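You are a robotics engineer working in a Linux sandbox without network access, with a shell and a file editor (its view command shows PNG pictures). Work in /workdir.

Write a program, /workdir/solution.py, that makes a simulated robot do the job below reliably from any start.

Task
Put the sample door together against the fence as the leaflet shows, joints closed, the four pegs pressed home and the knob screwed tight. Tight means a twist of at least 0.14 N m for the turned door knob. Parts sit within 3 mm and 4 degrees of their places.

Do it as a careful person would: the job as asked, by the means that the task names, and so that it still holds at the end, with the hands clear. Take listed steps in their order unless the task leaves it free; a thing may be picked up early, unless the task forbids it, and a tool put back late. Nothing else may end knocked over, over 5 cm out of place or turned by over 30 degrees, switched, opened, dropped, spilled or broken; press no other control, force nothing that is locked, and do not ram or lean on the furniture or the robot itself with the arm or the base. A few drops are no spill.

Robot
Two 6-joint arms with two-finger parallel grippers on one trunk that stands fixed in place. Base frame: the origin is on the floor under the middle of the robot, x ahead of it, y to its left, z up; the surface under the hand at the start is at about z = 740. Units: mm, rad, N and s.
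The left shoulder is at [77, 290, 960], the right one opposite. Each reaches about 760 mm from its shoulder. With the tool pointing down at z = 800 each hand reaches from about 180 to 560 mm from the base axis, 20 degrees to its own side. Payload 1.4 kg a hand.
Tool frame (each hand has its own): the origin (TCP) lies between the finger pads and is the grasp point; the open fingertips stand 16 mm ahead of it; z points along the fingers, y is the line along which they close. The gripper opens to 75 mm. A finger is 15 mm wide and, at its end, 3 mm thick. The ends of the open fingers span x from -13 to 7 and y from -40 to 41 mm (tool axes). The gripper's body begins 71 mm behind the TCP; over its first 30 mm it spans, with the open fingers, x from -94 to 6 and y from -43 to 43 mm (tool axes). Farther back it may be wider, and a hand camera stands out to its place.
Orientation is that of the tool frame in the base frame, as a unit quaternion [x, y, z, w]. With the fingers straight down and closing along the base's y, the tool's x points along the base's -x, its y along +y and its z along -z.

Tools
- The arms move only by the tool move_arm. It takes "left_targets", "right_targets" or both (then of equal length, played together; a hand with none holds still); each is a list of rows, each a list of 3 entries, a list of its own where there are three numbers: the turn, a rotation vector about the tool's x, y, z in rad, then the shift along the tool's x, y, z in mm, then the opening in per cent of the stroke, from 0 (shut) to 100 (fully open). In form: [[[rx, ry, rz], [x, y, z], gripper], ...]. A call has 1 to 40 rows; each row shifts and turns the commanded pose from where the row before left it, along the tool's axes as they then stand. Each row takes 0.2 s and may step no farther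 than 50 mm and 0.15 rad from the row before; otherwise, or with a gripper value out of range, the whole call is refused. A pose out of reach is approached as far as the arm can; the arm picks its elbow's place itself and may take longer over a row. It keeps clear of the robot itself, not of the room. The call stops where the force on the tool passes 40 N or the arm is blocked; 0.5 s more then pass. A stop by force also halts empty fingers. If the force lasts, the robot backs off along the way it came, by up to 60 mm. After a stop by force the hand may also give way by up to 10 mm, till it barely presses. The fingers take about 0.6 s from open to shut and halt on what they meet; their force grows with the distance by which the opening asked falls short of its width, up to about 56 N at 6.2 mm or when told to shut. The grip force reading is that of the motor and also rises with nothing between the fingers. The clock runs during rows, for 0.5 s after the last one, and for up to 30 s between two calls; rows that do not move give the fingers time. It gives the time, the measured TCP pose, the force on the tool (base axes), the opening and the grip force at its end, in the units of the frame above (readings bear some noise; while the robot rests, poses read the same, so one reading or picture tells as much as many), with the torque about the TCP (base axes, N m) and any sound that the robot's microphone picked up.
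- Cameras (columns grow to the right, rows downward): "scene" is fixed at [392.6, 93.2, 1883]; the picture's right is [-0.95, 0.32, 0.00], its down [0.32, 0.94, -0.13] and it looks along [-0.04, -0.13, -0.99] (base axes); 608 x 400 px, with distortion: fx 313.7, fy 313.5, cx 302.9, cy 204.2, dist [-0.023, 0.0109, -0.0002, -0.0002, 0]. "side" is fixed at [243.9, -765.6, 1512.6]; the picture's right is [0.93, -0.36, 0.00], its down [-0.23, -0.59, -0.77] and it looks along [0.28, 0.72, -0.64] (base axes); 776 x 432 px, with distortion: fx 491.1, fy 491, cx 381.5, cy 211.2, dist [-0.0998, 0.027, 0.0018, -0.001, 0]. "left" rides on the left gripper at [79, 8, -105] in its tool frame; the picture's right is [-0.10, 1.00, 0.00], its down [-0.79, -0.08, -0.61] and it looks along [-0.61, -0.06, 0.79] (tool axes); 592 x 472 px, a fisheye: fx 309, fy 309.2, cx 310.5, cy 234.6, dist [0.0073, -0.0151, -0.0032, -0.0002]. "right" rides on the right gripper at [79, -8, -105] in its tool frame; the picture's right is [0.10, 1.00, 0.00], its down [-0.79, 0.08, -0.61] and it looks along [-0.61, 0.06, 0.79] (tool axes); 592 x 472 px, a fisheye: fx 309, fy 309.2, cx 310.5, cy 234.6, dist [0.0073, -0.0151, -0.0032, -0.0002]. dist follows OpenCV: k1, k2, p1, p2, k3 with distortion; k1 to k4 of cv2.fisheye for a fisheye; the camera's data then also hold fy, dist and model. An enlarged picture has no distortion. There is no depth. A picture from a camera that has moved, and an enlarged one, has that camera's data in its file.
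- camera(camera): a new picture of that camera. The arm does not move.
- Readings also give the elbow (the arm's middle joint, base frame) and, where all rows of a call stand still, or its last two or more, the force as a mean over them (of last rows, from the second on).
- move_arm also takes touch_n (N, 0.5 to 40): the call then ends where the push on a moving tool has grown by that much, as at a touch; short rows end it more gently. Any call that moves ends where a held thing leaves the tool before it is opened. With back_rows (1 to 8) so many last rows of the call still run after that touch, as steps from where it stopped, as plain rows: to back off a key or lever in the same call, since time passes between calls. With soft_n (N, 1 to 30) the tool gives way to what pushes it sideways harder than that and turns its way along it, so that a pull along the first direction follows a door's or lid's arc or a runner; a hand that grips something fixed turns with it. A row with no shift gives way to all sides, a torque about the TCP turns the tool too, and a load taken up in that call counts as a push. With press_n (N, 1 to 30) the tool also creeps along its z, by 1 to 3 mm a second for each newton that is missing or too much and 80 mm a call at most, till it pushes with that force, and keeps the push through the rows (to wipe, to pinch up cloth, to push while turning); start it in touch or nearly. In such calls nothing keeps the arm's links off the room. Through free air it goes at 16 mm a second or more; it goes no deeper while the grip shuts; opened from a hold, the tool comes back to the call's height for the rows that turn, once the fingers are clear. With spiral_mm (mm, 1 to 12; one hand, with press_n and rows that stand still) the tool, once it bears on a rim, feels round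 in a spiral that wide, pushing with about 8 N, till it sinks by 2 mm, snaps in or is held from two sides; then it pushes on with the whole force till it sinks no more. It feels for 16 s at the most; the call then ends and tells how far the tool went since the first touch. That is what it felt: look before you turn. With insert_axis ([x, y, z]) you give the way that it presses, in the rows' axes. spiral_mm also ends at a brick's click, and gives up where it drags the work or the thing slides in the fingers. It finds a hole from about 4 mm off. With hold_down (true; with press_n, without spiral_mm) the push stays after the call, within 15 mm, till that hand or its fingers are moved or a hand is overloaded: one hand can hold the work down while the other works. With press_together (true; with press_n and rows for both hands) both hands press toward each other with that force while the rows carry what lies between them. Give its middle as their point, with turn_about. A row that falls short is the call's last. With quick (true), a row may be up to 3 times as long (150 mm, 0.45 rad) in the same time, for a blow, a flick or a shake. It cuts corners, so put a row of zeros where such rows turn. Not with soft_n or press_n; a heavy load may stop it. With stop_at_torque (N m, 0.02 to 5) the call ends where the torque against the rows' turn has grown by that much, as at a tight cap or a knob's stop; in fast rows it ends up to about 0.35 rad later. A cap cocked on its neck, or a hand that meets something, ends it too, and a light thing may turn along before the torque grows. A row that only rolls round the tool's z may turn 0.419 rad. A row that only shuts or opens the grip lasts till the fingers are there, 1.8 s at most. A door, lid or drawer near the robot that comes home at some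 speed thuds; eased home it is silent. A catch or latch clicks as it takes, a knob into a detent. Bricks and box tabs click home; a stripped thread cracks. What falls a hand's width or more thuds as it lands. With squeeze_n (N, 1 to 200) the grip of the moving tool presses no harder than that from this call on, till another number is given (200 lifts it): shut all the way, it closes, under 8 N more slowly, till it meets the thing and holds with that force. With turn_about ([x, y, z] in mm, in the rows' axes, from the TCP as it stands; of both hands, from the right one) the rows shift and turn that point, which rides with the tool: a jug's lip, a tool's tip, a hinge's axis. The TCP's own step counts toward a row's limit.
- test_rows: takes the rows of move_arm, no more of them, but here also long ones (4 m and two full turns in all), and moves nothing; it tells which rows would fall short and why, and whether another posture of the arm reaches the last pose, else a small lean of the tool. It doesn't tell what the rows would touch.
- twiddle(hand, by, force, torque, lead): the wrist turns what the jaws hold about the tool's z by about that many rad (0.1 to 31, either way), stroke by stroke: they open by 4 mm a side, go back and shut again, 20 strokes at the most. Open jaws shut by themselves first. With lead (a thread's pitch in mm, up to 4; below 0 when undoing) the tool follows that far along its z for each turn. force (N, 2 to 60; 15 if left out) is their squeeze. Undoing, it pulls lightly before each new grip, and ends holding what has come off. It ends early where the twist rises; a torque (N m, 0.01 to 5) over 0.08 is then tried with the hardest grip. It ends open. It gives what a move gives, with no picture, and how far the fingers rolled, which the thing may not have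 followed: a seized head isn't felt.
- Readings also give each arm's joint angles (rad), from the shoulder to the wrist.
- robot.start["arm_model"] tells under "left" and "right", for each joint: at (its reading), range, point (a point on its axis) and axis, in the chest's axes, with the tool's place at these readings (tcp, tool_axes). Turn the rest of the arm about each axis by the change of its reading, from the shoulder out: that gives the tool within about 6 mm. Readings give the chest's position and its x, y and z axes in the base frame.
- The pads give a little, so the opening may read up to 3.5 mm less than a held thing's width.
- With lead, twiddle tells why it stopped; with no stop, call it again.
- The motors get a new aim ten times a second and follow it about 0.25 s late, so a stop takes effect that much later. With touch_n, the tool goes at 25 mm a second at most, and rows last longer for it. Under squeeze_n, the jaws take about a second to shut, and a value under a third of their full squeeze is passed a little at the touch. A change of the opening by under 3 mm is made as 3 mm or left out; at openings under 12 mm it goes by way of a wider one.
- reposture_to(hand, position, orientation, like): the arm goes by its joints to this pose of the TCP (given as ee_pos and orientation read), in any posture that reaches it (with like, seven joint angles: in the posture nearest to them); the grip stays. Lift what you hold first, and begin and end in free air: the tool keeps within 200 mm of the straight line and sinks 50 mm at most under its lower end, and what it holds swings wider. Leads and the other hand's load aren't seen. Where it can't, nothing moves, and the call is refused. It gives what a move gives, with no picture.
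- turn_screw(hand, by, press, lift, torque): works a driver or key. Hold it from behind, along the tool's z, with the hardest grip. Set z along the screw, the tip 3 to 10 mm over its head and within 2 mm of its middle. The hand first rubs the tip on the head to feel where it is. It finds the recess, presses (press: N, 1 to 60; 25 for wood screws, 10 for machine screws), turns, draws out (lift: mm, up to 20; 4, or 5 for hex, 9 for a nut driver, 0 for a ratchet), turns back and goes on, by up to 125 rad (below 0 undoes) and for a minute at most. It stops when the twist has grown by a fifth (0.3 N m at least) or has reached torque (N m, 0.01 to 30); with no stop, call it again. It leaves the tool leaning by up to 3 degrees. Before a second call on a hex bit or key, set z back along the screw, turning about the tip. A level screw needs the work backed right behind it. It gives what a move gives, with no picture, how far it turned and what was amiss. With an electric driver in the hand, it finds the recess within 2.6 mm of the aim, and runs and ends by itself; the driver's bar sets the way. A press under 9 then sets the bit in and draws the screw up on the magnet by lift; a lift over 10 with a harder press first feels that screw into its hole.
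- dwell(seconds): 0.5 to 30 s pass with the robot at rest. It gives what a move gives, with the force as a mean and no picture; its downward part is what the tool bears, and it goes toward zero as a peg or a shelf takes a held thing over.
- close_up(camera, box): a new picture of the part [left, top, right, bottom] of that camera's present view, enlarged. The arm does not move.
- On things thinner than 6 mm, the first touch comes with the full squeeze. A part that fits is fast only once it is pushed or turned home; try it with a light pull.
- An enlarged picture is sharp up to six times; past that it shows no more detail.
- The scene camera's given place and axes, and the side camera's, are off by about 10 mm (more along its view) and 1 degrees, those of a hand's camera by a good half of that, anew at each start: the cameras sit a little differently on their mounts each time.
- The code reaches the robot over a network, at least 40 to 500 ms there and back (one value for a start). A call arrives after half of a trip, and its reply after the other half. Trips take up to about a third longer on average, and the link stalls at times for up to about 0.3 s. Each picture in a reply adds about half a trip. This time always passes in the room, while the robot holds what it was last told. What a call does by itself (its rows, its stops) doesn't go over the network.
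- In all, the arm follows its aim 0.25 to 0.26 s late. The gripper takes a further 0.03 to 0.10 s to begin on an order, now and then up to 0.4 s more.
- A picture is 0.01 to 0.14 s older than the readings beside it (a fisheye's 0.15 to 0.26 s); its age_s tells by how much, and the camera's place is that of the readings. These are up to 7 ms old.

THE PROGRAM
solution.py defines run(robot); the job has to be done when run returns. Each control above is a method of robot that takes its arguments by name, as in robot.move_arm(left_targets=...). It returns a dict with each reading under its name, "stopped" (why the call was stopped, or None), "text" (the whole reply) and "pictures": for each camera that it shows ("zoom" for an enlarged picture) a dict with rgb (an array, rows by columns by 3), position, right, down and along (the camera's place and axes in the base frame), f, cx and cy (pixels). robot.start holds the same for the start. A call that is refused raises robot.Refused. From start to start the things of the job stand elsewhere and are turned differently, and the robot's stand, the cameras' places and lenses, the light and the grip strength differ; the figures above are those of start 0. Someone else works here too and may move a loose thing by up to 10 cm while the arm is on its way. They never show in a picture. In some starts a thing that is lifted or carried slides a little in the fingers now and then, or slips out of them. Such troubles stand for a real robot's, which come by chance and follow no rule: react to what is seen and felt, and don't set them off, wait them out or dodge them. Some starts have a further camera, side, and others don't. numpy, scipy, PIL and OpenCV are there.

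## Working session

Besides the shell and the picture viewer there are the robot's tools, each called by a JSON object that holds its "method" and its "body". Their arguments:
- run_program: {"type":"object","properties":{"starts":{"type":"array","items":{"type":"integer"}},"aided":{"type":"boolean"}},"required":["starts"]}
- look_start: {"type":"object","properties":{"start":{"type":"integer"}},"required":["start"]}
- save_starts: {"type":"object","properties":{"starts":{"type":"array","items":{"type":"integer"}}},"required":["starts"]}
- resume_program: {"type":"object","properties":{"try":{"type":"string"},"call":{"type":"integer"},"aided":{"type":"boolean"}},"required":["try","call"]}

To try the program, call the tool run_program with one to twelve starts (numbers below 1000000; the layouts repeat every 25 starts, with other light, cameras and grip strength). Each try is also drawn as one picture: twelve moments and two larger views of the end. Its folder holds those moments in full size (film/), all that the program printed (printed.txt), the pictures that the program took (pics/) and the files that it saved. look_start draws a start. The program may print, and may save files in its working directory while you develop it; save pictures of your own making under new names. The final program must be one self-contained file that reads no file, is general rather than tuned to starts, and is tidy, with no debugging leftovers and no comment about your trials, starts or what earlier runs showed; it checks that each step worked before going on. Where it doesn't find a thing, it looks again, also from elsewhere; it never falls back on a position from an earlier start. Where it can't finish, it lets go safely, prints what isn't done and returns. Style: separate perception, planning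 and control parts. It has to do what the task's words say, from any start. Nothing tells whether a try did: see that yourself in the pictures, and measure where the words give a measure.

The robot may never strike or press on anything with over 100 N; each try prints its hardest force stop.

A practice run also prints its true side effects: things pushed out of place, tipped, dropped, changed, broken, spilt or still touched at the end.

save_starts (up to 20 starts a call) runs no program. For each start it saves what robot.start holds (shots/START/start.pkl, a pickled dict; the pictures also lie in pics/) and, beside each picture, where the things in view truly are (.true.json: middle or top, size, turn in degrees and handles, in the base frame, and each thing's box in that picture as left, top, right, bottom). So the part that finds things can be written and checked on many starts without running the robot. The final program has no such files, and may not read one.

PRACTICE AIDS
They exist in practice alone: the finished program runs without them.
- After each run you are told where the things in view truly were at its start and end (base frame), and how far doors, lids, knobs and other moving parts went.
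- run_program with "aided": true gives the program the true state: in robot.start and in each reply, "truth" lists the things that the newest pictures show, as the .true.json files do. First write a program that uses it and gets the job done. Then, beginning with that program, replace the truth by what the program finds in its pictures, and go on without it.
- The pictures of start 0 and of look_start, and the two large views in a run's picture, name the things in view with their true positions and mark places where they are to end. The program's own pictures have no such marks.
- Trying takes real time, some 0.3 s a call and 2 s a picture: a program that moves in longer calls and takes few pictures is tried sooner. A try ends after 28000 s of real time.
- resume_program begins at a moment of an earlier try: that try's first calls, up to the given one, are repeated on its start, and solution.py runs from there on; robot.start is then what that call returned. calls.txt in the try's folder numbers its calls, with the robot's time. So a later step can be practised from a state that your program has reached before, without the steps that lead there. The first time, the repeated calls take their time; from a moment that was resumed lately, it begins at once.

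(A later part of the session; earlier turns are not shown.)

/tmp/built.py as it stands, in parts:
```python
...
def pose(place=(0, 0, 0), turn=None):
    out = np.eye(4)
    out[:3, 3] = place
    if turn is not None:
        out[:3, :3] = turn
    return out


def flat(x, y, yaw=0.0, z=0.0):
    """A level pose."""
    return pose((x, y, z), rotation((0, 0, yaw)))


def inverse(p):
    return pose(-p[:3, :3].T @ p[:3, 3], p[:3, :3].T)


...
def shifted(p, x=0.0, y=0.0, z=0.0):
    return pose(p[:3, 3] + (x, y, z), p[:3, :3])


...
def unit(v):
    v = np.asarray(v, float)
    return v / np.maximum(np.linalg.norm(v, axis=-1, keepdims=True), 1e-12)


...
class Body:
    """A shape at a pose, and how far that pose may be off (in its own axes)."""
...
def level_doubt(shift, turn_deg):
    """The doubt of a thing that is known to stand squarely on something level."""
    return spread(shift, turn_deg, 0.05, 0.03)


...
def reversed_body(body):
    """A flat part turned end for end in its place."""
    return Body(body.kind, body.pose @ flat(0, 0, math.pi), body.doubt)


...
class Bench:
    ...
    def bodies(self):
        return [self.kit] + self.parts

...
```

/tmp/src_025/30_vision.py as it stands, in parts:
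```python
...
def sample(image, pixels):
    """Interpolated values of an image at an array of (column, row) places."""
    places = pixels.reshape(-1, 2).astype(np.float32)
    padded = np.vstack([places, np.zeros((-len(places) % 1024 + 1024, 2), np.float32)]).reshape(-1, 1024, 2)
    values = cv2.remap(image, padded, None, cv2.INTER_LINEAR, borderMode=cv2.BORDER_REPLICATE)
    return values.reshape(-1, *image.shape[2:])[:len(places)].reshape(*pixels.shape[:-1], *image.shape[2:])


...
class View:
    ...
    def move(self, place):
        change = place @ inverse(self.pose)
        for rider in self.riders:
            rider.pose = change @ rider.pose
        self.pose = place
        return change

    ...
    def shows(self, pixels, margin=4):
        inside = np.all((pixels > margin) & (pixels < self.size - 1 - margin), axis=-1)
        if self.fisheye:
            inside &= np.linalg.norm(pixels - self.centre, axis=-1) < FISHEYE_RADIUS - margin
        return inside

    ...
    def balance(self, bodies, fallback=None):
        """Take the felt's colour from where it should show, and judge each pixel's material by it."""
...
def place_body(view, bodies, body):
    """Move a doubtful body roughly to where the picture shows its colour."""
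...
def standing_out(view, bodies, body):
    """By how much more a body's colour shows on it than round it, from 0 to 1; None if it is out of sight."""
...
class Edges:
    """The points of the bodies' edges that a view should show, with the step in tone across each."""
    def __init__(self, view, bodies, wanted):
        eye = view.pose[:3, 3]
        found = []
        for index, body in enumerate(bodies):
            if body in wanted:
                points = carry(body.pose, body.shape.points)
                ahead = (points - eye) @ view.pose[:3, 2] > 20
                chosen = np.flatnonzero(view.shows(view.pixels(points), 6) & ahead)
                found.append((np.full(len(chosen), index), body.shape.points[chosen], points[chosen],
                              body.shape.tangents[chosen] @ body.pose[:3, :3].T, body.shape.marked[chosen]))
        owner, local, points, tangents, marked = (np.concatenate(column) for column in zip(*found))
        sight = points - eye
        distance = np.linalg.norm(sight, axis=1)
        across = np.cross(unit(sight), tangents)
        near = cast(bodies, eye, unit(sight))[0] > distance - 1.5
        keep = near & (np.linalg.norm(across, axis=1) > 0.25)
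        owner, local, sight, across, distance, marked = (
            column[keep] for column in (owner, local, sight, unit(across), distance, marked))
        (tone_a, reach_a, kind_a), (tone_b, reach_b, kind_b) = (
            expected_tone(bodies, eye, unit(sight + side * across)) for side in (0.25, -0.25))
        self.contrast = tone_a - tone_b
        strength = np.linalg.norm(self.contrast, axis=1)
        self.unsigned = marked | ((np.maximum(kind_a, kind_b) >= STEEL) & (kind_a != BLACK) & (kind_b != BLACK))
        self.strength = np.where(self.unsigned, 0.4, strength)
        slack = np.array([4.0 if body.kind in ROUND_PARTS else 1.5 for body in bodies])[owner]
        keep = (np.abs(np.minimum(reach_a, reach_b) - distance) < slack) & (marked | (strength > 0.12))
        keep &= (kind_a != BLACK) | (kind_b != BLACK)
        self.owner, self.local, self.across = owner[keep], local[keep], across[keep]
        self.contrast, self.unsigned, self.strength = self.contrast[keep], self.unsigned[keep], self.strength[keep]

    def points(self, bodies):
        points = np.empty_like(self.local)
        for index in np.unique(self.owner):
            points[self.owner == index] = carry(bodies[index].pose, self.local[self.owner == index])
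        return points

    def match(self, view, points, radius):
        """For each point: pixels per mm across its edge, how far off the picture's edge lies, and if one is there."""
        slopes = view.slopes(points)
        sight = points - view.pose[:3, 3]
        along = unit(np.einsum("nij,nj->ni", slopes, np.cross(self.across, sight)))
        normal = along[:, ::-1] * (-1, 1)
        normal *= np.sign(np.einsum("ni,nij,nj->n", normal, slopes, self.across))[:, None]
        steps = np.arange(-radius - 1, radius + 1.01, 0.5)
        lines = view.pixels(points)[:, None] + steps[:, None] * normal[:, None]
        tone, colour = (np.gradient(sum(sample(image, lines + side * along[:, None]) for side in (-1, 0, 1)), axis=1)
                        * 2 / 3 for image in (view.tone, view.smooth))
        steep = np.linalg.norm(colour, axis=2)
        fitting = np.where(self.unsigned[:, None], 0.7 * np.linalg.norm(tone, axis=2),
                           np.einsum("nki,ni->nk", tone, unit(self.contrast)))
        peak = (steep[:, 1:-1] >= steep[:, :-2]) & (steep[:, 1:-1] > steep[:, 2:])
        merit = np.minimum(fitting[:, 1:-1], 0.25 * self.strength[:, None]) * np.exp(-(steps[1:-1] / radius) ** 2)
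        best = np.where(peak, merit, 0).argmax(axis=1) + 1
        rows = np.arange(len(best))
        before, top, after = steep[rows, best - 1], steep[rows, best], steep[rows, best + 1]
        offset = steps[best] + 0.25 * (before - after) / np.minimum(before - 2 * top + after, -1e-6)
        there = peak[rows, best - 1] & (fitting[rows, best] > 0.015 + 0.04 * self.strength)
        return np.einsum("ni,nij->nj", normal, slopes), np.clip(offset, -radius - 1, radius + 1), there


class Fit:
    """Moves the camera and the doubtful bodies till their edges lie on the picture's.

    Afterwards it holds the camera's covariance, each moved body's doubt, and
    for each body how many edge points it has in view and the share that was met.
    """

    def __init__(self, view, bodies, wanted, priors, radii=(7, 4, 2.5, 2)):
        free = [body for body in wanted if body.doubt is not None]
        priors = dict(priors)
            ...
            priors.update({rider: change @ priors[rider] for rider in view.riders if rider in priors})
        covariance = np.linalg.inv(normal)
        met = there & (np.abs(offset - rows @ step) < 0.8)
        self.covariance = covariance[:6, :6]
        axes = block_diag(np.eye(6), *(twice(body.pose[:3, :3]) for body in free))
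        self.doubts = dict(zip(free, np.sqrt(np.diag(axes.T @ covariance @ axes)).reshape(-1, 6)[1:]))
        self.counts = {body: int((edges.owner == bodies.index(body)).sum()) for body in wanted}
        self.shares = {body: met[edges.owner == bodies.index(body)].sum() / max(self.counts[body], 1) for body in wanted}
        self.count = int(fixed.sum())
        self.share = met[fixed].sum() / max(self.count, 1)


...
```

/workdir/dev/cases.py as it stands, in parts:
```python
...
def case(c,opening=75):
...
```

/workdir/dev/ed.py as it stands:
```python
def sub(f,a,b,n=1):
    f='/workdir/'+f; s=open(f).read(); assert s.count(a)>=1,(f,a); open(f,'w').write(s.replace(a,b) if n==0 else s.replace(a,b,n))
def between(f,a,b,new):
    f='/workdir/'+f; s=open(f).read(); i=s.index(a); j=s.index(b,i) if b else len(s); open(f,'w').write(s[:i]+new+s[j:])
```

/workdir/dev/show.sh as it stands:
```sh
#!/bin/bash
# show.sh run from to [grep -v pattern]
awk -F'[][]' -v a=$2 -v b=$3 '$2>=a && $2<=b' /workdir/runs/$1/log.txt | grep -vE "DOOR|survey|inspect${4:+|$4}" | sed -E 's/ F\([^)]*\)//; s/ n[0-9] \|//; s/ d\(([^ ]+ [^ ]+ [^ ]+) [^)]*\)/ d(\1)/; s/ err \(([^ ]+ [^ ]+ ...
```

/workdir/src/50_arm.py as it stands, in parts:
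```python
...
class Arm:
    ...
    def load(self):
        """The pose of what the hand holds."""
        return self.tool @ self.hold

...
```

```bash
cd /workdir && python3 - <<'E'
import sys; sys.path.insert(0,'dev')
from ed import *
sub('src/30_vision.py','''        self.contrast, self.unsigned, self.strength = self.contrast[keep], self.unsigned[keep], self.strength[keep]
''','''        self.contrast, self.unsigned, self.strength = self.contrast[keep], self.unsigned[keep], self.strength[keep]
        self.marked = marked[keep]
''')
sub('src/30_vision.py','''    def match(self, view, points, radius):''','''    def agreement(self, view, points):
        """How well the picture's tone steps as the edges should, if they lie at these points: from 0 to 1 each."""
        pixels = view.pixels(points)
        normal = 1.2 * unit(view.pixels(points + 0.1 * self.across) - pixels)
        step = sample(view.tone, pixels + normal) - sample(view.tone, pixels - normal)
        fitting = np.where(self.unsigned, np.linalg.norm(step, axis=-1), (step * unit(self.contrast)).sum(axis=-1))
        return np.clip(fitting / (0.5 * self.strength), 0, 1) * view.shows(pixels)

    def match(self, view, points, radius):''')
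sub('src/30_vision.py','''class Fit:
''','''def slide(view, bodies, body):
    """Shift a body along its length if the edges across it are clearly met better elsewhere."""
    size = body.shape.high - body.shape.low
    axis = body.pose[:3, size.argmax()]
    edges = Edges(view, bodies, [body])
    crossing = np.abs(edges.across @ axis) > 0.2
    shifts = np.linspace(-1, 1, 161) * (6 + 0.1 * size.max())
    scores = edges.agreement(view, edges.points(bodies) + shifts[:, None, None] * axis)[:, crossing].sum(axis=1)
    if scores.max() > 1.3 * scores[np.abs(shifts) < 1].max() + 2:
        body.pose = shifted(body.pose, *(shifts[scores.argmax()] * axis))


class Fit:
''')
sub('src/30_vision.py','''        self.count = int(fixed.sum())
''','''        votes = np.where(met, 1, -1) * np.where(edges.marked, 3, 1)
        self.evidence = {body: int(votes[edges.owner == bodies.index(body)].sum()) for body in wanted}
        self.count = int(fixed.sum())
''')
E
cat > dev/t_rev.py <<'E'
import sys; sys.path.insert(0,'/workdir/dev')
from cases import *
C=pickle.load(open('/tmp/cases.pkl','rb')); rng=np.random.default_rng(0); R=[]
def exam(view,bodies,body,sl):
    cov,view.covariance=view.covariance,FIXED_CAMERA; ev=bodies+view.riders+[body]
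    place_body(view,ev,body); fit=Fit(view,ev,[body],{},(4,3))
    if sl: slide(view,ev,body)
    fit=Fit(view,ev,[body],{},(3,2)); view.covariance=cov
    return fit.shares[body],standing_out(view,ev,body) or 0,fit.evidence[body],fit.counts[body]
for c,cam,true,sh in C[int(sys.argv[1])::2]:
    v,b,arm,kind,_=case(c); v.move(cam); v.balance(b.bodies+v.riders,v.felt); ax=int(kind!='rail'); row=[]
    if abs(true[1,3])<140 and true[0,3]>-90 and kind!='rail' or kind=='rail' and abs(true[1,3])<140 and true[0,3]>-50: continue
    for off in (0,rng.choice([-13,13])):
        d=rng.normal(0,1,2); d[ax]+=off; P=true@flat(*d,rng.normal(0,.01))
        a=Body(kind,P,level_doubt(2,1.5)); r=reversed_body(a); sa,sr=exam(v,b.bodies,a,1),exam(v,b.bodies,r,1)
        row.append(f'{(inverse(true)@a.pose)[ax,3]:5.1f} sh {sa[0]:.2f}/{sr[0]:.2f} so {sa[1]:.2f}/{sr[1]:.2f} ev {sa[2]:4d}/{sr[2]:4d} n{sa[3]}')
    print(c['run'][-2:],c['n'],kind[:5],' | '.join(row),flush=True)
E
(python3 dev/t_rev.py 0 > /tmp/r0.txt & python3 dev/t_rev.py 1 > /tmp/r1.txt; wait); cat /tmp/r0.txt /tmp/r1.txt | sort -k3,3 -s
```

```text
t0 141 board   0.2 sh 0.86/0.57 so 0.81/0.79 ev  337/  82 n473 |   0.2 sh 0.85/0.57 so 0.81/0.79 ev  336/  84 n474
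t0 184 board   0.1 sh 0.89/0.61 so 0.87/0.84 ev  376/ 136 n488 |   0.1 sh 0.89/0.60 so 0.87/0.84 ev  373/ 130 n475
t0 227 board   0.1 sh 0.88/0.64 so 0.87/0.85 ev  355/ 157 n467 |   0.1 sh 0.88/0.64 so 0.87/0.85 ev  353/ 157 n467
t0 266 board   0.1 sh 0.91/0.66 so 0.89/0.87 ev  385/ 179 n469 |   0.2 sh 0.91/0.66 so 0.89/0.87 ev  381/ 176 n469
11 140 board   0.0 sh 0.86/0.62 so 0.90/0.89 ev  336/ 130 n472 |   0.0 sh 0.86/0.62 so 0.90/0.89 ev  337/ 128 n469
11 194 board   0.1 sh 0.83/0.62 so 0.92/0.91 ev  314/ 130 n470 |   0.1 sh 0.83/0.62 so 0.92/0.91 ev  313/ 130 n469
11 235 board   0.0 sh 0.82/0.61 so 0.93/0.92 ev  305/ 122 n471 |   0.0 sh 0.83/0.61 so 0.93/0.92 ev  307/ 124 n471
11 259 board  -0.0 sh 0.57/0.24 so 0.94/0.89 ev   65/-250 n477 |   0.0 sh 0.58/0.24 so 0.94/0.89 ev   73/-247 n477
12 184 board  -0.0 sh 0.54/0.25 so 0.95/0.88 ev   35/-244 n485 |  -0.0 sh 0.54/0.24 so 0.95/0.88 ev   43/-254 n485
12 223 board   0.2 sh 0.53/0.23 so 0.93/0.89 ev   27/-256 n471 |   0.2 sh 0.54/0.24 so 0.93/0.88 ev   35/-247 n471
12 263 board   0.1 sh 0.53/0.27 so 0.90/0.88 ev   25/-218 n485 |   0.1 sh 0.52/0.27 so 0.90/0.88 ev   22/-216 n482
12 303 board   0.1 sh 0.71/0.54 so 0.95/0.92 ev  200/  49 n480 |   0.1 sh 0.71/0.54 so 0.95/0.92 ev  198/  49 n480
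12 325 board   0.0 sh 0.50/0.22 so 0.94/0.89 ev   -4/-241 n428 |   0.0 sh 0.49/0.22 so 0.94/0.89 ev   -5/-241 n429
15 27 board   0.2 sh 0.72/0.51 so 0.93/0.91 ev  203/   6 n463 |   0.1 sh 0.72/0.51 so 0.93/0.91 ev  202/   8 n464
15 148 board  -0.6 sh 0.48/0.36 so 0.88/0.86 ev  -15/-122 n447 |  -0.7 sh 0.49/0.37 so 0.88/0.86 ev  -10/-117 n450
15 191 board   0.1 sh 0.71/0.35 so 0.91/0.91 ev  183/-132 n431 |   0.1 sh 0.70/0.35 so 0.91/0.91 ev  172/-129 n432
15 231 board   0.1 sh 0.68/0.47 so 0.92/0.92 ev  162/ -24 n442 |   0.1 sh 0.69/0.47 so 0.92/0.92 ev  166/ -27 n442
15 283 board   0.0 sh 0.77/0.50 so 0.95/0.91 ev  258/   1 n474 |   0.0 sh 0.77/0.50 so 0.95/0.91 ev  260/   3 n474
15 318 board   0.1 sh 0.90/0.63 so 0.86/0.85 ev  383/ 171 n479 |   0.1 sh 0.90/0.64 so 0.86/0.85 ev  381/ 174 n479
t3 143 board   0.0 sh 0.73/0.53 so 0.76/0.74 ev  219/  32 n485 |   0.0 sh 0.72/0.53 so 0.76/0.74 ev  213/  37 n485
t3 186 board   0.0 sh 0.89/0.60 so 0.82/0.81 ev  377/ 129 n481 |   0.0 sh 0.89/0.60 so 0.82/0.81 ev  378/ 131 n482
t3 233 board   0.0 sh 0.87/0.60 so 0.80/0.79 ev  353/ 130 n479 |   0.1 sh 0.88/0.60 so 0.80/0.78 ev  368/ 125 n490
t3 268 board   0.0 sh 0.57/0.21 so 0.95/0.89 ev   68/-263 n460 |  -0.0 sh 0.57/0.22 so 0.95/0.89 ev   64/-255 n460
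t8 200 board   0.2 sh 0.79/0.56 so 0.89/0.87 ev  282/  73 n484 |   0.1 sh 0.79/0.56 so 0.89/0.86 ev  282/  79 n484
t8 249 board   0.2 sh 0.76/0.60 so 0.76/0.74 ev  294/ 137 n560 |   0.2 sh 0.77/0.61 so 0.76/0.74 ev  298/ 141 n560
t8 290 board   0.4 sh 0.81/0.55 so 0.77/0.76 ev  299/  58 n487 |   0.4 sh 0.81/0.54 so 0.77/0.76 ev  305/  57 n487
t8 323 board   0.3 sh 0.60/0.27 so 0.85/0.78 ev   89/-201 n435 |   0.1 sh 0.60/0.28 so 0.85/0.79 ev   85/-192 n439
t0 118 board   0.1 sh 0.66/0.33 so 0.95/0.90 ev  152/-164 n484 |   0.1 sh 0.66/0.33 so 0.95/0.90 ev  152/-168 n484
t0 160 board   0.1 sh 0.61/0.21 so 0.93/0.88 ev  103/-282 n475 |   0.1 sh 0.61/0.22 so 0.93/0.88 ev  101/-269 n475
t0 202 board   0.0 sh 0.63/0.43 so 0.90/0.88 ev  130/ -72 n484 |   0.0 sh 0.63/0.41 so 0.90/0.88 ev  130/ -86 n484
t0 242 board   0.1 sh 0.60/0.36 so 0.91/0.89 ev   94/-132 n484 |   0.1 sh 0.60/0.35 so 0.91/0.89 ev   92/-146 n484
11 117 board   0.0 sh 0.55/0.25 so 0.97/0.90 ev   46/-238 n468 |   0.0 sh 0.55/0.25 so 0.97/0.90 ev   43/-235 n469
11 159 board   0.0 sh 0.60/0.26 so 0.94/0.86 ev   94/-228 n466 |   0.0 sh 0.60/0.26 so 0.94/0.86 ev   94/-224 n466
11 213 board   0.0 sh 0.66/0.31 so 0.93/0.90 ev  155/-182 n471 |   0.0 sh 0.66/0.31 so 0.93/0.90 ev  152/-183 n470
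11 283 board   0.1 sh 0.83/0.62 so 0.93/0.92 ev  313/ 128 n469 |   0.1 sh 0.83/0.62 so 0.93/0.92 ev  313/ 129 n469
12 138 board   0.0 sh 0.39/0.26 so 0.83/0.79 ev -121/-257 n539 |   0.0 sh 0.39/0.26 so 0.83/0.79 ev -119/-255 n539
12 205 board   0.0 sh 0.77/0.52 so 0.83/0.82 ev  264/  26 n484 |   0.0 sh 0.78/0.52 so 0.83/0.82 ev  270/  22 n484
12 246 board   0.1 sh 0.82/0.52 so 0.83/0.82 ev  309/  23 n485 |   0.2 sh 0.81/0.52 so 0.83/0.82 ev  301/  26 n485
12 287 board   0.1 sh 0.81/0.50 so 0.79/0.78 ev  300/  -3 n484 |   0.2 sh 0.80/0.50 so 0.79/0.78 ev  293/   4 n485
12 313 board   0.1 sh 0.76/0.56 so 0.90/0.89 ev  248/  79 n480 |   0.0 sh 0.76/0.56 so 0.90/0.89 ev  246/  81 n480
12 356 board   0.1 sh 0.78/0.52 so 0.85/0.83 ev  274/  22 n486 |   0.1 sh 0.78/0.52 so 0.85/0.83 ev  272/  24 n486
15 169 board   0.1 sh 0.88/0.60 so 0.80/0.79 ev  374/ 128 n486 |   0.1 sh 0.88/0.60 so 0.80/0.79 ev  370/ 128 n486
15 214 board   0.0 sh 0.90/0.61 so 0.85/0.83 ev  386/ 146 n480 |   0.0 sh 0.90/0.61 so 0.85/0.83 ev  386/ 141 n480
15 254 board   0.1 sh 0.88/0.61 so 0.81/0.79 ev  365/ 134 n477 |   0.1 sh 0.88/0.61 so 0.81/0.79 ev  365/ 134 n477
15 294 board   0.0 sh 0.59/0.39 so 0.93/0.94 ev   79/-102 n455 |   0.0 sh 0.59/0.39 so 0.93/0.94 ev   79/-100 n457
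t3 119 board  -1.0 sh 0.58/0.37 so 0.90/0.87 ev   65/-105 n403 |  -1.0 sh 0.59/0.37 so 0.90/0.88 ev   70/-102 n402
t3 163 board   0.2 sh 0.63/0.21 so 0.94/0.88 ev  118/-256 n446 |   0.1 sh 0.64/0.22 so 0.94/0.90 ev  124/-253 n448
t3 212 board   0.2 sh 0.61/0.31 so 0.93/0.91 ev  104/-169 n454 |   0.2 sh 0.61/0.33 so 0.93/0.90 ev  104/-158 n454
t3 258 board   0.0 sh 0.77/0.19 so 0.95/0.93 ev  252/-347 n474 |   0.0 sh 0.77/0.50 so 0.95/0.91 ev  252/  -1 n474
t3 292 board   0.1 sh 0.88/0.60 so 0.83/0.82 ev  369/ 134 n481 |   0.1 sh 0.87/0.61 so 0.83/0.82 ev  360/ 138 n482
t8 46 board   0.1 sh 0.61/0.31 so 0.93/0.88 ev  110/-189 n484 |   0.1 sh 0.61/0.32 so 0.93/0.88 ev  109/-181 n487
t8 175 board   0.6 sh 0.48/0.25 so 0.90/0.83 ev  -17/-223 n447 |  -0.1 sh 0.47/0.25 so 0.88/0.83 ev  -24/-232 n454
t8 220 board   0.1 sh 0.63/0.27 so 0.89/0.83 ev  118/-216 n466 |   0.1 sh 0.63/0.27 so 0.89/0.83 ev  122/-218 n468
t8 267 board   0.9 sh 0.70/0.35 so 0.85/0.82 ev  176/-132 n436 |   0.9 sh 0.70/0.35 so 0.85/0.82 ev  174/-128 n436
t8 305 board   0.0 sh 0.72/0.56 so 0.92/0.93 ev  214/  73 n480 |   0.0 sh 0.72/0.56 so 0.92/0.93 ev  214/  73 n480
t8 346 board   0.3 sh 0.87/0.63 so 0.85/0.82 ev  360/ 163 n486 |   0.3 sh 0.88/0.63 so 0.85/0.82 ev  366/ 167 n486
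t0 14 rail  -0.0 sh 0.98/0.80 so 0.85/0.83 ev  185/  92 n171 |  -0.0 sh 0.98/0.81 so 0.85/0.82 ev  187/  93 n169
t0 57 rail  -0.0 sh 0.89/0.83 so 0.79/0.80 ev  143/ 110 n171 |  -0.0 sh 0.90/0.83 so 0.79/0.80 ev  144/ 108 n168
11 14 rail  -0.0 sh 0.81/0.68 so 0.72/0.69 ev  139/  62 n219 |  -0.0 sh 0.82/0.68 so 0.72/0.69 ev  147/  64 n219
11 56 rail  -0.1 sh 0.83/0.67 so 0.86/0.82 ev  155/  49 n215 |  -0.1 sh 0.84/0.67 so 0.86/0.82 ev  161/  55 n215
12 14 rail  -0.0 sh 0.79/0.67 so 0.84/0.79 ev  127/  46 n215 |  -0.0 sh 0.79/0.64 so 0.84/0.79 ev  132/  50 n224
12 54 rail  -0.7 sh 0.74/0.66 so 0.86/0.83 ev  103/  63 n213 |  -0.7 sh 0.74/0.66 so 0.86/0.83 ev  103/  63 n213
15 114 rail   0.0 sh 0.88/0.75 so 0.89/0.85 ev  141/  77 n185 |   0.0 sh 0.89/0.76 so 0.89/0.85 ev  152/  86 n184
t3 14 rail  -0.0 sh 0.97/0.84 so 0.86/0.84 ev  168/  95 n166 |  -0.0 sh 0.97/0.83 so 0.86/0.84 ev  168/  94 n166
t3 49 rail  -0.1 sh 0.78/0.76 so 0.88/0.88 ev  100/  64 n144 |  -0.1 sh 0.79/0.76 so 0.88/0.88 ev  103/  65 n145
t8 76 rail  -0.0 sh 0.88/0.82 so 0.78/0.77 ev  132/  92 n164 |  -0.0 sh 0.89/0.82 so 0.78/0.77 ev  133/  93 n161
t8 109 rail  -0.0 sh 0.81/0.74 so 0.89/0.88 ev  100/  60 n154 |  -0.0 sh 0.81/0.74 so 0.89/0.88 ev  100/  61 n154
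t0 80 rail   0.0 sh 0.69/0.55 so 0.62/0.58 ev   99/  -5 n231 |  -0.1 sh 0.67/0.55 so 0.62/0.58 ev   75/  -3 n231
11 79 rail   0.0 sh 0.67/0.55 so 0.82/0.77 ev   97/  10 n221 |  -0.9 sh 0.64/0.55 so 0.83/0.77 ev   82/   4 n222
12 84 rail   0.0 sh 0.73/0.57 so 0.88/0.83 ev  107/   0 n241 |   0.1 sh 0.72/0.57 so 0.88/0.83 ev  100/  -2 n240
15 52 rail  -0.0 sh 0.82/0.76 so 0.78/0.76 ev  140/ 100 n204 |  -0.0 sh 0.82/0.75 so 0.78/0.76 ev  142/  98 n206
15 91 rail   0.6 sh 0.77/0.72 so 0.88/0.87 ev  106/  68 n180 |   0.6 sh 0.76/0.74 so 0.87/0.86 ev  105/  76 n183
t3 80 rail  -0.0 sh 0.80/0.66 so 0.88/0.82 ev  140/  46 n224 |  -0.7 sh 0.78/0.62 so 0.88/0.81 ev  138/  33 n224
t8 133 rail   0.0 sh 0.87/0.71 so 0.89/0.85 ev  170/  68 n204 |   0.0 sh 0.88/0.72 so 0.89/0.85 ev  176/  72 n204
t0 317 tongu   0.0 sh 0.96/0.43 so 0.78/0.77 ev  407/-144 n393 |   0.1 sh 0.95/0.43 so 0.78/0.77 ev  403/-152 n393
11 311 tongu  -0.1 sh 0.65/0.28 so 0.55/0.42 ev  114/-159 n310 |  -0.0 sh 0.64/0.32 so 0.55/0.41 ev  112/-134 n310
12 460 tongu  -0.2 sh 0.72/0.37 so 0.61/0.58 ev  147/ -93 n283 |   0.0 sh 0.72/0.38 so 0.61/0.58 ev  145/ -90 n283
12 535 tongu  -0.5 sh 0.70/0.43 so 0.90/0.89 ev  119/ -67 n293 |  -0.4 sh 0.69/0.42 so 0.90/0.90 ev  115/ -72 n293
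12 539 tongu  -0.2 sh 0.69/0.39 so 0.88/0.85 ev  125/ -84 n283 |  -0.1 sh 0.67/0.39 so 0.88/0.86 ev  115/ -87 n283
12 572 tongu   0.1 sh 0.82/0.37 so 0.78/0.78 ev  264/-235 n400 |   0.2 sh 0.82/0.37 so 0.78/0.77 ev  268/-241 n400
12 637 tongu   0.7 sh 0.77/0.37 so 0.77/0.77 ev  222/-229 n376 |   0.8 sh 0.77/0.36 so 0.78/0.77 ev  212/-241 n376
12 702 tongu   0.2 sh 0.73/0.24 so 0.91/0.73 ev  178/-228 n348 |   0.2 sh 0.72/0.26 so 0.91/0.75 ev  172/-209 n348
12 767 tongu   0.4 sh 0.79/0.37 so 0.72/0.73 ev  226/-233 n382 |   0.1 sh 0.81/0.38 so 0.72/0.72 ev  242/-221 n382
15 391 tongu   0.0 sh 0.96/0.45 so 0.78/0.77 ev  416/-115 n404 |   0.0 sh 0.96/0.46 so 0.78/0.77 ev  416/-111 n404
t3 363 tongu  -0.1 sh 0.74/0.49 so 0.57/0.52 ev  157/ -24 n281 |  -0.1 sh 0.74/0.48 so 0.57/0.52 ev  158/ -33 n282
t8 381 tongu  -0.1 sh 0.73/0.23 so 0.61/0.40 ev  156/-183 n288 |  -0.1 sh 0.73/0.22 so 0.61/0.41 ev  154/-189 n288
t0 289 tongu   0.1 sh 0.72/0.29 so 0.58/0.43 ev  156/-150 n294 |   0.1 sh 0.72/0.24 so 0.58/0.45 ev  156/-180 n294
11 334 tongu  -0.0 sh 0.96/0.42 so 0.65/0.65 ev  397/-172 n393 |  -0.0 sh 0.96/0.42 so 0.65/0.65 ev  399/-172 n393
12 501 tongu  -0.5 sh 0.86/0.87 so 0.79/0.79 ev  559/ 249 n737 |  -0.5 sh 0.87/0.87 so 0.79/0.78 ev  562/ 246 n736
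12 537 tongu  -0.1 sh 0.72/0.45 so 0.78/0.75 ev  121/ -35 n223 |  -0.2 sh 0.72/0.45 so 0.78/0.75 ev  123/ -33 n223
12 541 tongu  -0.1 sh 0.63/0.48 so 0.75/0.75 ev   84/ -19 n224 |  -0.1 sh 0.64/0.48 so 0.75/0.75 ev   87/ -21 n223
12 605 tongu   0.3 sh 0.81/0.39 so 0.78/0.78 ev  238/-203 n376 |   1.5 sh 0.81/0.38 so 0.78/0.78 ev  248/-216 n378
12 670 tongu   0.5 sh 0.78/0.37 so 0.78/0.77 ev  226/-241 n378 |   0.4 sh 0.77/0.36 so 0.78/0.77 ev  213/-242 n377
12 735 tongu   0.5 sh 0.87/0.41 so 0.78/0.77 ev  316/-175 n396 |   0.5 sh 0.87/0.41 so 0.78/0.77 ev  322/-175 n396
12 798 tongu   1.2 sh 0.78/0.38 so 0.73/0.73 ev  234/-217 n378 |   0.1 sh 0.80/0.39 so 0.74/0.74 ev  240/-211 n376
15 367 tongu   0.0 sh 0.72/0.31 so 0.64/0.46 ev  149/-129 n285 |   0.1 sh 0.72/0.31 so 0.64/0.46 ev  149/-131 n285
t3 385 tongu  -0.0 sh 0.94/0.44 so 0.78/0.77 ev  398/-136 n398 |  -0.0 sh 0.93/0.44 so 0.78/0.77 ev  394/-136 n398
t8 433 tongu   0.1 sh 0.95/0.45 so 0.73/0.72 ev  412/-125 n406 |   0.1 sh 0.95/0.44 so 0.73/0.72 ev  412/-137 n406
```

```bash
cd /workdir && W=190 dev/show.sh 031_start11 490 635 "dip" | cut -c1-165 | head -90
```

```text
[490] look #124 r (97.5 -113.6 69.1 18 28.5) sh 0.90/499 d(-0.4 -0.5 -0.8) peg (107.4 -109.5 1.4 17.5 0) 0.72/53 T(-0.4 -0.5 1.1 123 0)
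[490] ===== pressing peg 2 home t=918 real=1521
[490] fetch peg right grip (-6.7 0 37.9 0 11) open 24 final False
[490] fetch peg right grip (-6.7 0 37.9 0 11) open 24 final False
[491] swing r (36.8 -373.7 69 -13.3 11) e(1.4 -1 0)
[492] look #125 r (35.1 -372.5 69.1 -13.2 10.8) sh 0.81/525 d(-0.3 0.2 0.1) peg (43.4 -375.1 2 0 0) 0.77/62 T(-0.4 0.1 -0.5 90 0)
[494] line (36.8 -373.5 62 -13.3 11) e(2.7 -0.8 -1.2)
[495] look #126 r (33.6 -372.8 62.8 -13.3 10.4) sh 0.79/513 d(-0.5 -0.1 -0.3) peg (43.3 -375.2 2 0 0) 0.77/62 T(-0.3 0.2 -0.5 90 0)
[496] line (36.7 -373.6 40 -13.3 11) e(0 -0.1 -1)
[498] settle 2x left (-0.5 0 -0.4 0.1 0.1 -0.2)
[500] look #127 r (36.9 -373.9 39.9 -13.1 11.1) sh 0.84/329 d(-0.2 -0.2 -0.2) peg (43.6 -375.6 1.8 -13.4 0.1) 0.36/28 T(-0.6 0.6 0.7 90 0)
[500] pick peg opening 6.8 force 56.3
[501] line (36.9 -373.9 59.9 -13.1 11.1) e(0.7 0.3 1.2) load (42.7 -375.8 20.6 -13.3 0.4)
[502] line (36.2 -374.1 90.1 -13.1 10.9) e(0.9 0.4 -0.2) load (41.8 -376.3 52.2 -13.4 0.4)
[503] look #128 r (35.4 -374.5 90.6 -13.2 11) sh 0.85/403 d(0.2 0 0.3) peg (42.6 -375.9 53 -13.4 0.4) 0.38/40 T(-1.7 -0.1 -0.5 90 0)
[504] swing r (-66.9 -152.9 89.6 19.6 11.3) e(-2.1 2 -0.3)
[505] look #129 r (-65.9 -153.9 90.3 19.4 11.5) sh 0.81/1265 d(-1 1 0.4) peg (-58.9 -151.1 52.7 19.1 0.7) 0.70/40 T(0.1 -1.9 -0.2 122 0)
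[506] line (-66.5 -152.8 43.2 19.6 10.8) e(-0.5 0.4 -0.8) load (-59.4 -150.4 6.3 18.9 0.2)
[507] look #130 r (-66 -153.7 43.9 19.2 11) sh 0.76/855 d(0 -0.5 -0.1) peg (-59.2 -151 6.3 19 0.5) 0.63/41 T(-0.6 -1 0.2 122 0)
[509] settle 2x left (1.2 1.6 1.3 0.1 0.2 0.9)
[510] look #131 r (-66.5 -153.3 39.5 18.7 10.7) sh 0.77/815 d(-0.5 0.3 -0.3) peg (-59.9 -150.7 1.9 18.5 0.5) 0.73/41 T(-1 -1.4 0.6 122 0)
[513] line (-67.2 -153.6 68.9 18.7 10.4) e(0 -0.2 0.1)
[514] look #132 r (-67.1 -153.3 69.3 18.7 10.4) sh 0.82/1085 d(0.1 0.1 0.5) peg (-61.6 -151.3 0 18.5 0) 0.72/82 T(0.6 -0.7 -0.5 122 0)
[514] fetch peg left grip (-11.9 0 37.8 0 35) open 24 final True
[515] swing r (-283.1 -475.4 230.2 -61.1 3) e(0.7 0.1 -0.4)
[516] swing l (-68.3 -141.5 68.8 -55.6 35) e(6.7 -3.7 1.4)
[517] look #133 l (-76.1 -137.2 66.8 -55.9 35) sh 0.84/828 d(-1.1 0.6 -0.6) peg (-61.7 -151.8 0 18.5 0) 0.77/73 T(0.7 -0.2 -0.5 122 0)
[519] line (-68.4 -142 59.8 -55.6 35) e(10.3 -8.4 8.6)
[520] look #134 l (-78.8 -133.3 51 -56 33.4) sh 0.84/735 d(-0.1 0.2 -0.2) peg (-61.8 -151.7 0 18.5 0) 0.84/63 T(0.8 -0.3 -0.5 122 0)
[521] line (-68.5 -141.9 37.8 -55.6 35) e(6.9 -4.6 6.2)
[529] settle TROUBLE the left hand is held back by [ 8. -5. 10.] mm
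[529] pick TROUBLE the left hand is held back by [ 8. -5. 10.] mm
[532] line (-76.6 -139.4 68.8 -56.1 35.9) e(6.5 -8.2 10.5)
[533] line (-83.1 -131.2 68.9 -56.3 34.3) e(1.1 -1.4 -0.3)
[534] swing l (-277.8 532.5 228.3 61.5 1.9) e(-2.8 -7.3 -0.7)
[539] swing r (-109.9 1 69.3 0 25) e(-3 0.3 -2.1)
[540] look #135 r (-106.6 0 71 0.1 24.8) sh 0.79/1461 d(0.3 -0.7 -0.3) tongued (-69.9 1.3 0 0 0) 0.87/403 T(0.4 -0.3 -0.5 0 0)
[542] line (-109.2 1.3 21.8 0 25) e(-1 -0.5 -0.7)
[543] line (-103.3 1.9 21.7 0 25) e(2.8 -0.5 -0.5)
[544] line (-105 1.9 21.7 0 25) e(-1.7 -0.9 -1.3) f(8 0 0)
[545] line (-109.2 2.9 25.7 -0.8 25) e(0.5 2.4 0.7)
[546] line (-109.7 0.5 69.3 -1 24.8) e(-0.7 -1 -0.7)
[547] look #136 r (-109 2 70.2 -0.8 25) sh 0.79/1402 d(0 0.5 0.3) tongued (-69.7 0.8 0 0 0) 0.89/386 T(0.2 -0.8 -0.5 0 0)
[547] ===== pressing peg 2 home t=1020 real=1666
[547] fetch peg left grip (-11.9 0 37.8 0 35) open 24 final True
[547] fetch peg left grip (-11.9 0 37.8 0 35) open 24 final True
[548] swing r (-283.2 -475.5 230.1 -61.2 3.1) e(-0.9 -1.8 -0.3)
[549] swing l (-68.4 -141.7 68.9 -55.6 35) e(6.8 -9.2 5.1)
[550] look #137 l (-75.2 -132.6 64.2 -55.8 33.6) sh 0.81/817 d(-0.1 -0.2 0.4) peg (-61.7 -151.7 0 18.4 0) 0.75/57 T(0.7 -0.3 -0.5 122 0)
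[552] line (-68.4 -141.9 59.8 -55.6 35) e(4.9 -6.8 4.8)
[553] look #138 l (-73.5 -135 54.8 -55.6 33.9) sh 0.83/741 d(-0.1 0.1 -0.2) peg (-61.7 -151.7 0 18.5 0) 0.81/53 T(0.7 -0.3 -0.5 122 0)
[554] line (-68.4 -141.9 37.8 -55.6 35) e(3.3 -3.9 2.4)
[562] settle TROUBLE the left hand is held back by [ 2. -3.  4.] mm
[562] pick TROUBLE the left hand is held back by [ 2. -3.  4.] mm
[565] line (-72.3 -137.6 68.8 -56 35.3) e(3.2 -4 2.5)
[566] swing l (-277.6 532.3 228.3 61.4 2) e(-4 -14.4 -5.9)
[570] fetch peg left grip (-11.9 0 37.8 0 35) open 24 final True
[570] fetch peg left grip (-11.9 0 37.8 0 35) open 24 final True
[572] swing l (-68.4 -141.9 68.9 -55.6 35) e(1.8 -2.9 -3.1)
[573] look #139 l (-70.2 -138.9 72.1 -54.8 34.8) sh 0.82/851 d(0 0 0.2) peg (-61.6 -151.9 0 18.4 0) 0.73/70 T(0.6 -0.1 -0.5 122 0)
[575] line (-68.3 -142.1 59.8 -55.7 35) e(-1.3 1 -5.1)
[576] look #140 l (-66.7 -142.8 64.9 -56 35.7) sh 0.82/779 d(0.3 0.3 -0.1) peg (-61.6 -152 0 18.5 0) 0.75/60 T(0.6 0 -0.5 122 0)
[577] line (-68.3 -142.2 37.8 -55.7 35) e(3.4 -5.5 6.7)
[585] settle 8x left (0.3 -0.7 2.7 0.3 0.4 0.3)
[587] look #141 l (-68.5 -141.5 34.8 -55.9 35.4) sh 0.87/491 d(-0.1 0.1 -0.5) peg (-61.5 -151.8 -0.5 -55.7 0.2) 0.39/31 T(0.5 -0.2 1 122 0)
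[587] pick peg opening 6.8 force 55.7
[588] line (-68.5 -141.5 54.8 -55.9 35.4) e(1.3 -1.7 3.9) load (-63 -150 15.5 -55.8 0.4)
[589] line (-69.8 -139.8 87.4 -56 35.1) e(1.3 -1.5 2.8) load (-64.4 -148.3 49.1 -55.8 0.8)
[590] swing l (95.8 115.6 87.3 -24.3 35.4) e(-4.3 -0.7 -5.1)
[591] look #142 l (100.9 117 92.2 -24.5 35.6) sh 0.88/615 d(0.9 0.7 -0.2) peg (112.9 111.7 57.9 -24.2 0.6) 0.59/46 T(-0.7 0.4 -0.4 153 1)
[592] line (94.8 115.9 57.8 -24.3 35.5) e(-3.3 -1.5 1.4) load (109.7 112.2 22 -24.3 0.5)
[593] look #143 l (98.3 117.6 56.5 -24.6 35.2) sh 0.84/512 d(0.1 0.1 0.1) peg (109.9 112.4 22.2 -24.3 0.6) 0.60/43 T(-0.9 -0.2 0.3 153 1)
[599] settle 6x left (0.2 -0.4 -1.2 -0.6 -1.5 1.7)
[600] look #144 l (96.5 115.4 57.1 -26 33.8) sh 0.83/549 d(-0.2 -0.4 -0.3) peg (107.2 109.9 22.5 -25.8 1.6) 0.61/44 T(-0.6 0.3 0 151 2)
[608] settle 8x left (-1 0.1 -0.4 -0.1 -1.1 1.1)
[609] look #145 l (98.2 115.2 57.3 -25.4 34.5) sh 0.83/533 d(0.6 -0.3 1) peg (109.2 109.4 22.8 -25.1 0.8) 0.63/43 T(-1.5 0.6 0.7 152 1)
[617] settle 8x left (-1 0.1 0.2 0.4 -0.9 0.2)
[619] look #146 l (96.1 116.2 49.5 -24.5 34) sh 0.85/484 d(-0.3 0 -0.4) peg (106.6 110.4 14.7 -24.2 1.6) 0.74/27 T(-0.1 0.5 -0.2 153 2)
[620] line (95.1 115.9 45.2 -24.4 35.4) e(-1.9 -0.6 -0.4) load (108.2 110.7 11 -24.2 0.6)
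[621] line (95.1 115.9 41.5 -24.4 35.4) e(-1.8 -0.8 -2.1) load (108.3 110.9 9.1 -23.7 0.6)
[622] line (95.1 115.9 39.6 -24.4 35.4) e(-1.4 -1.3 -1.1) load (108 111.6 6.2 -23.8 0.3)
[623] line (95.1 115.9 36.7 -24.4 35.4) e(-1.4 -1.4 -0.9) load (108 111.7 3.1 -23.8 0.2)
[624] line (95.1 115.9 33.6 -24.4 35.4) e(-1.4 -1.4 -3.7) load (107.9 111.7 2.8 -23.8 0.2)
[625] line (95.1 115.9 33.5 -24.4 35.4) e(-0.9 -1.4 -2.6) load (107.4 111.8 1.5 -24 0.3) f(0 0 -4)
[626] line (95.1 115.9 33.5 -24.4 35.4) e(-0.1 -1.5 -0.6) load (106.4 111.8 -0.5 -23.9 0.5) f(1 0 -8)
[627] line (95.1 115.9 33.5 -24.4 35.4) e(-0.7 -1.5 -1.8) load (107.1 111.9 0.7 -23.9 0.4) f(1 0 -8)
[628] line (95.1 115.9 33.5 -24.4 35.4) e(0 -1.8 -0.9) load (106.4 112.3 -0.2 -24 0.5) f(1 0 -12)
[629] line (95.1 115.9 33.5 -24.4 35.4) e(1.3 -2.4 0.7) load (104.9 112.9 -1.9 -23.9 0.8) f(2 0 -16)
[630] line (95.1 115.9 33.5 -24.4 35.4) e(1.4 -2.5 0.7) load (104.8 113 -1.9 -24 0.8) f(2 0 -16)
[631] move_arm [('heard', 'snap')]
```

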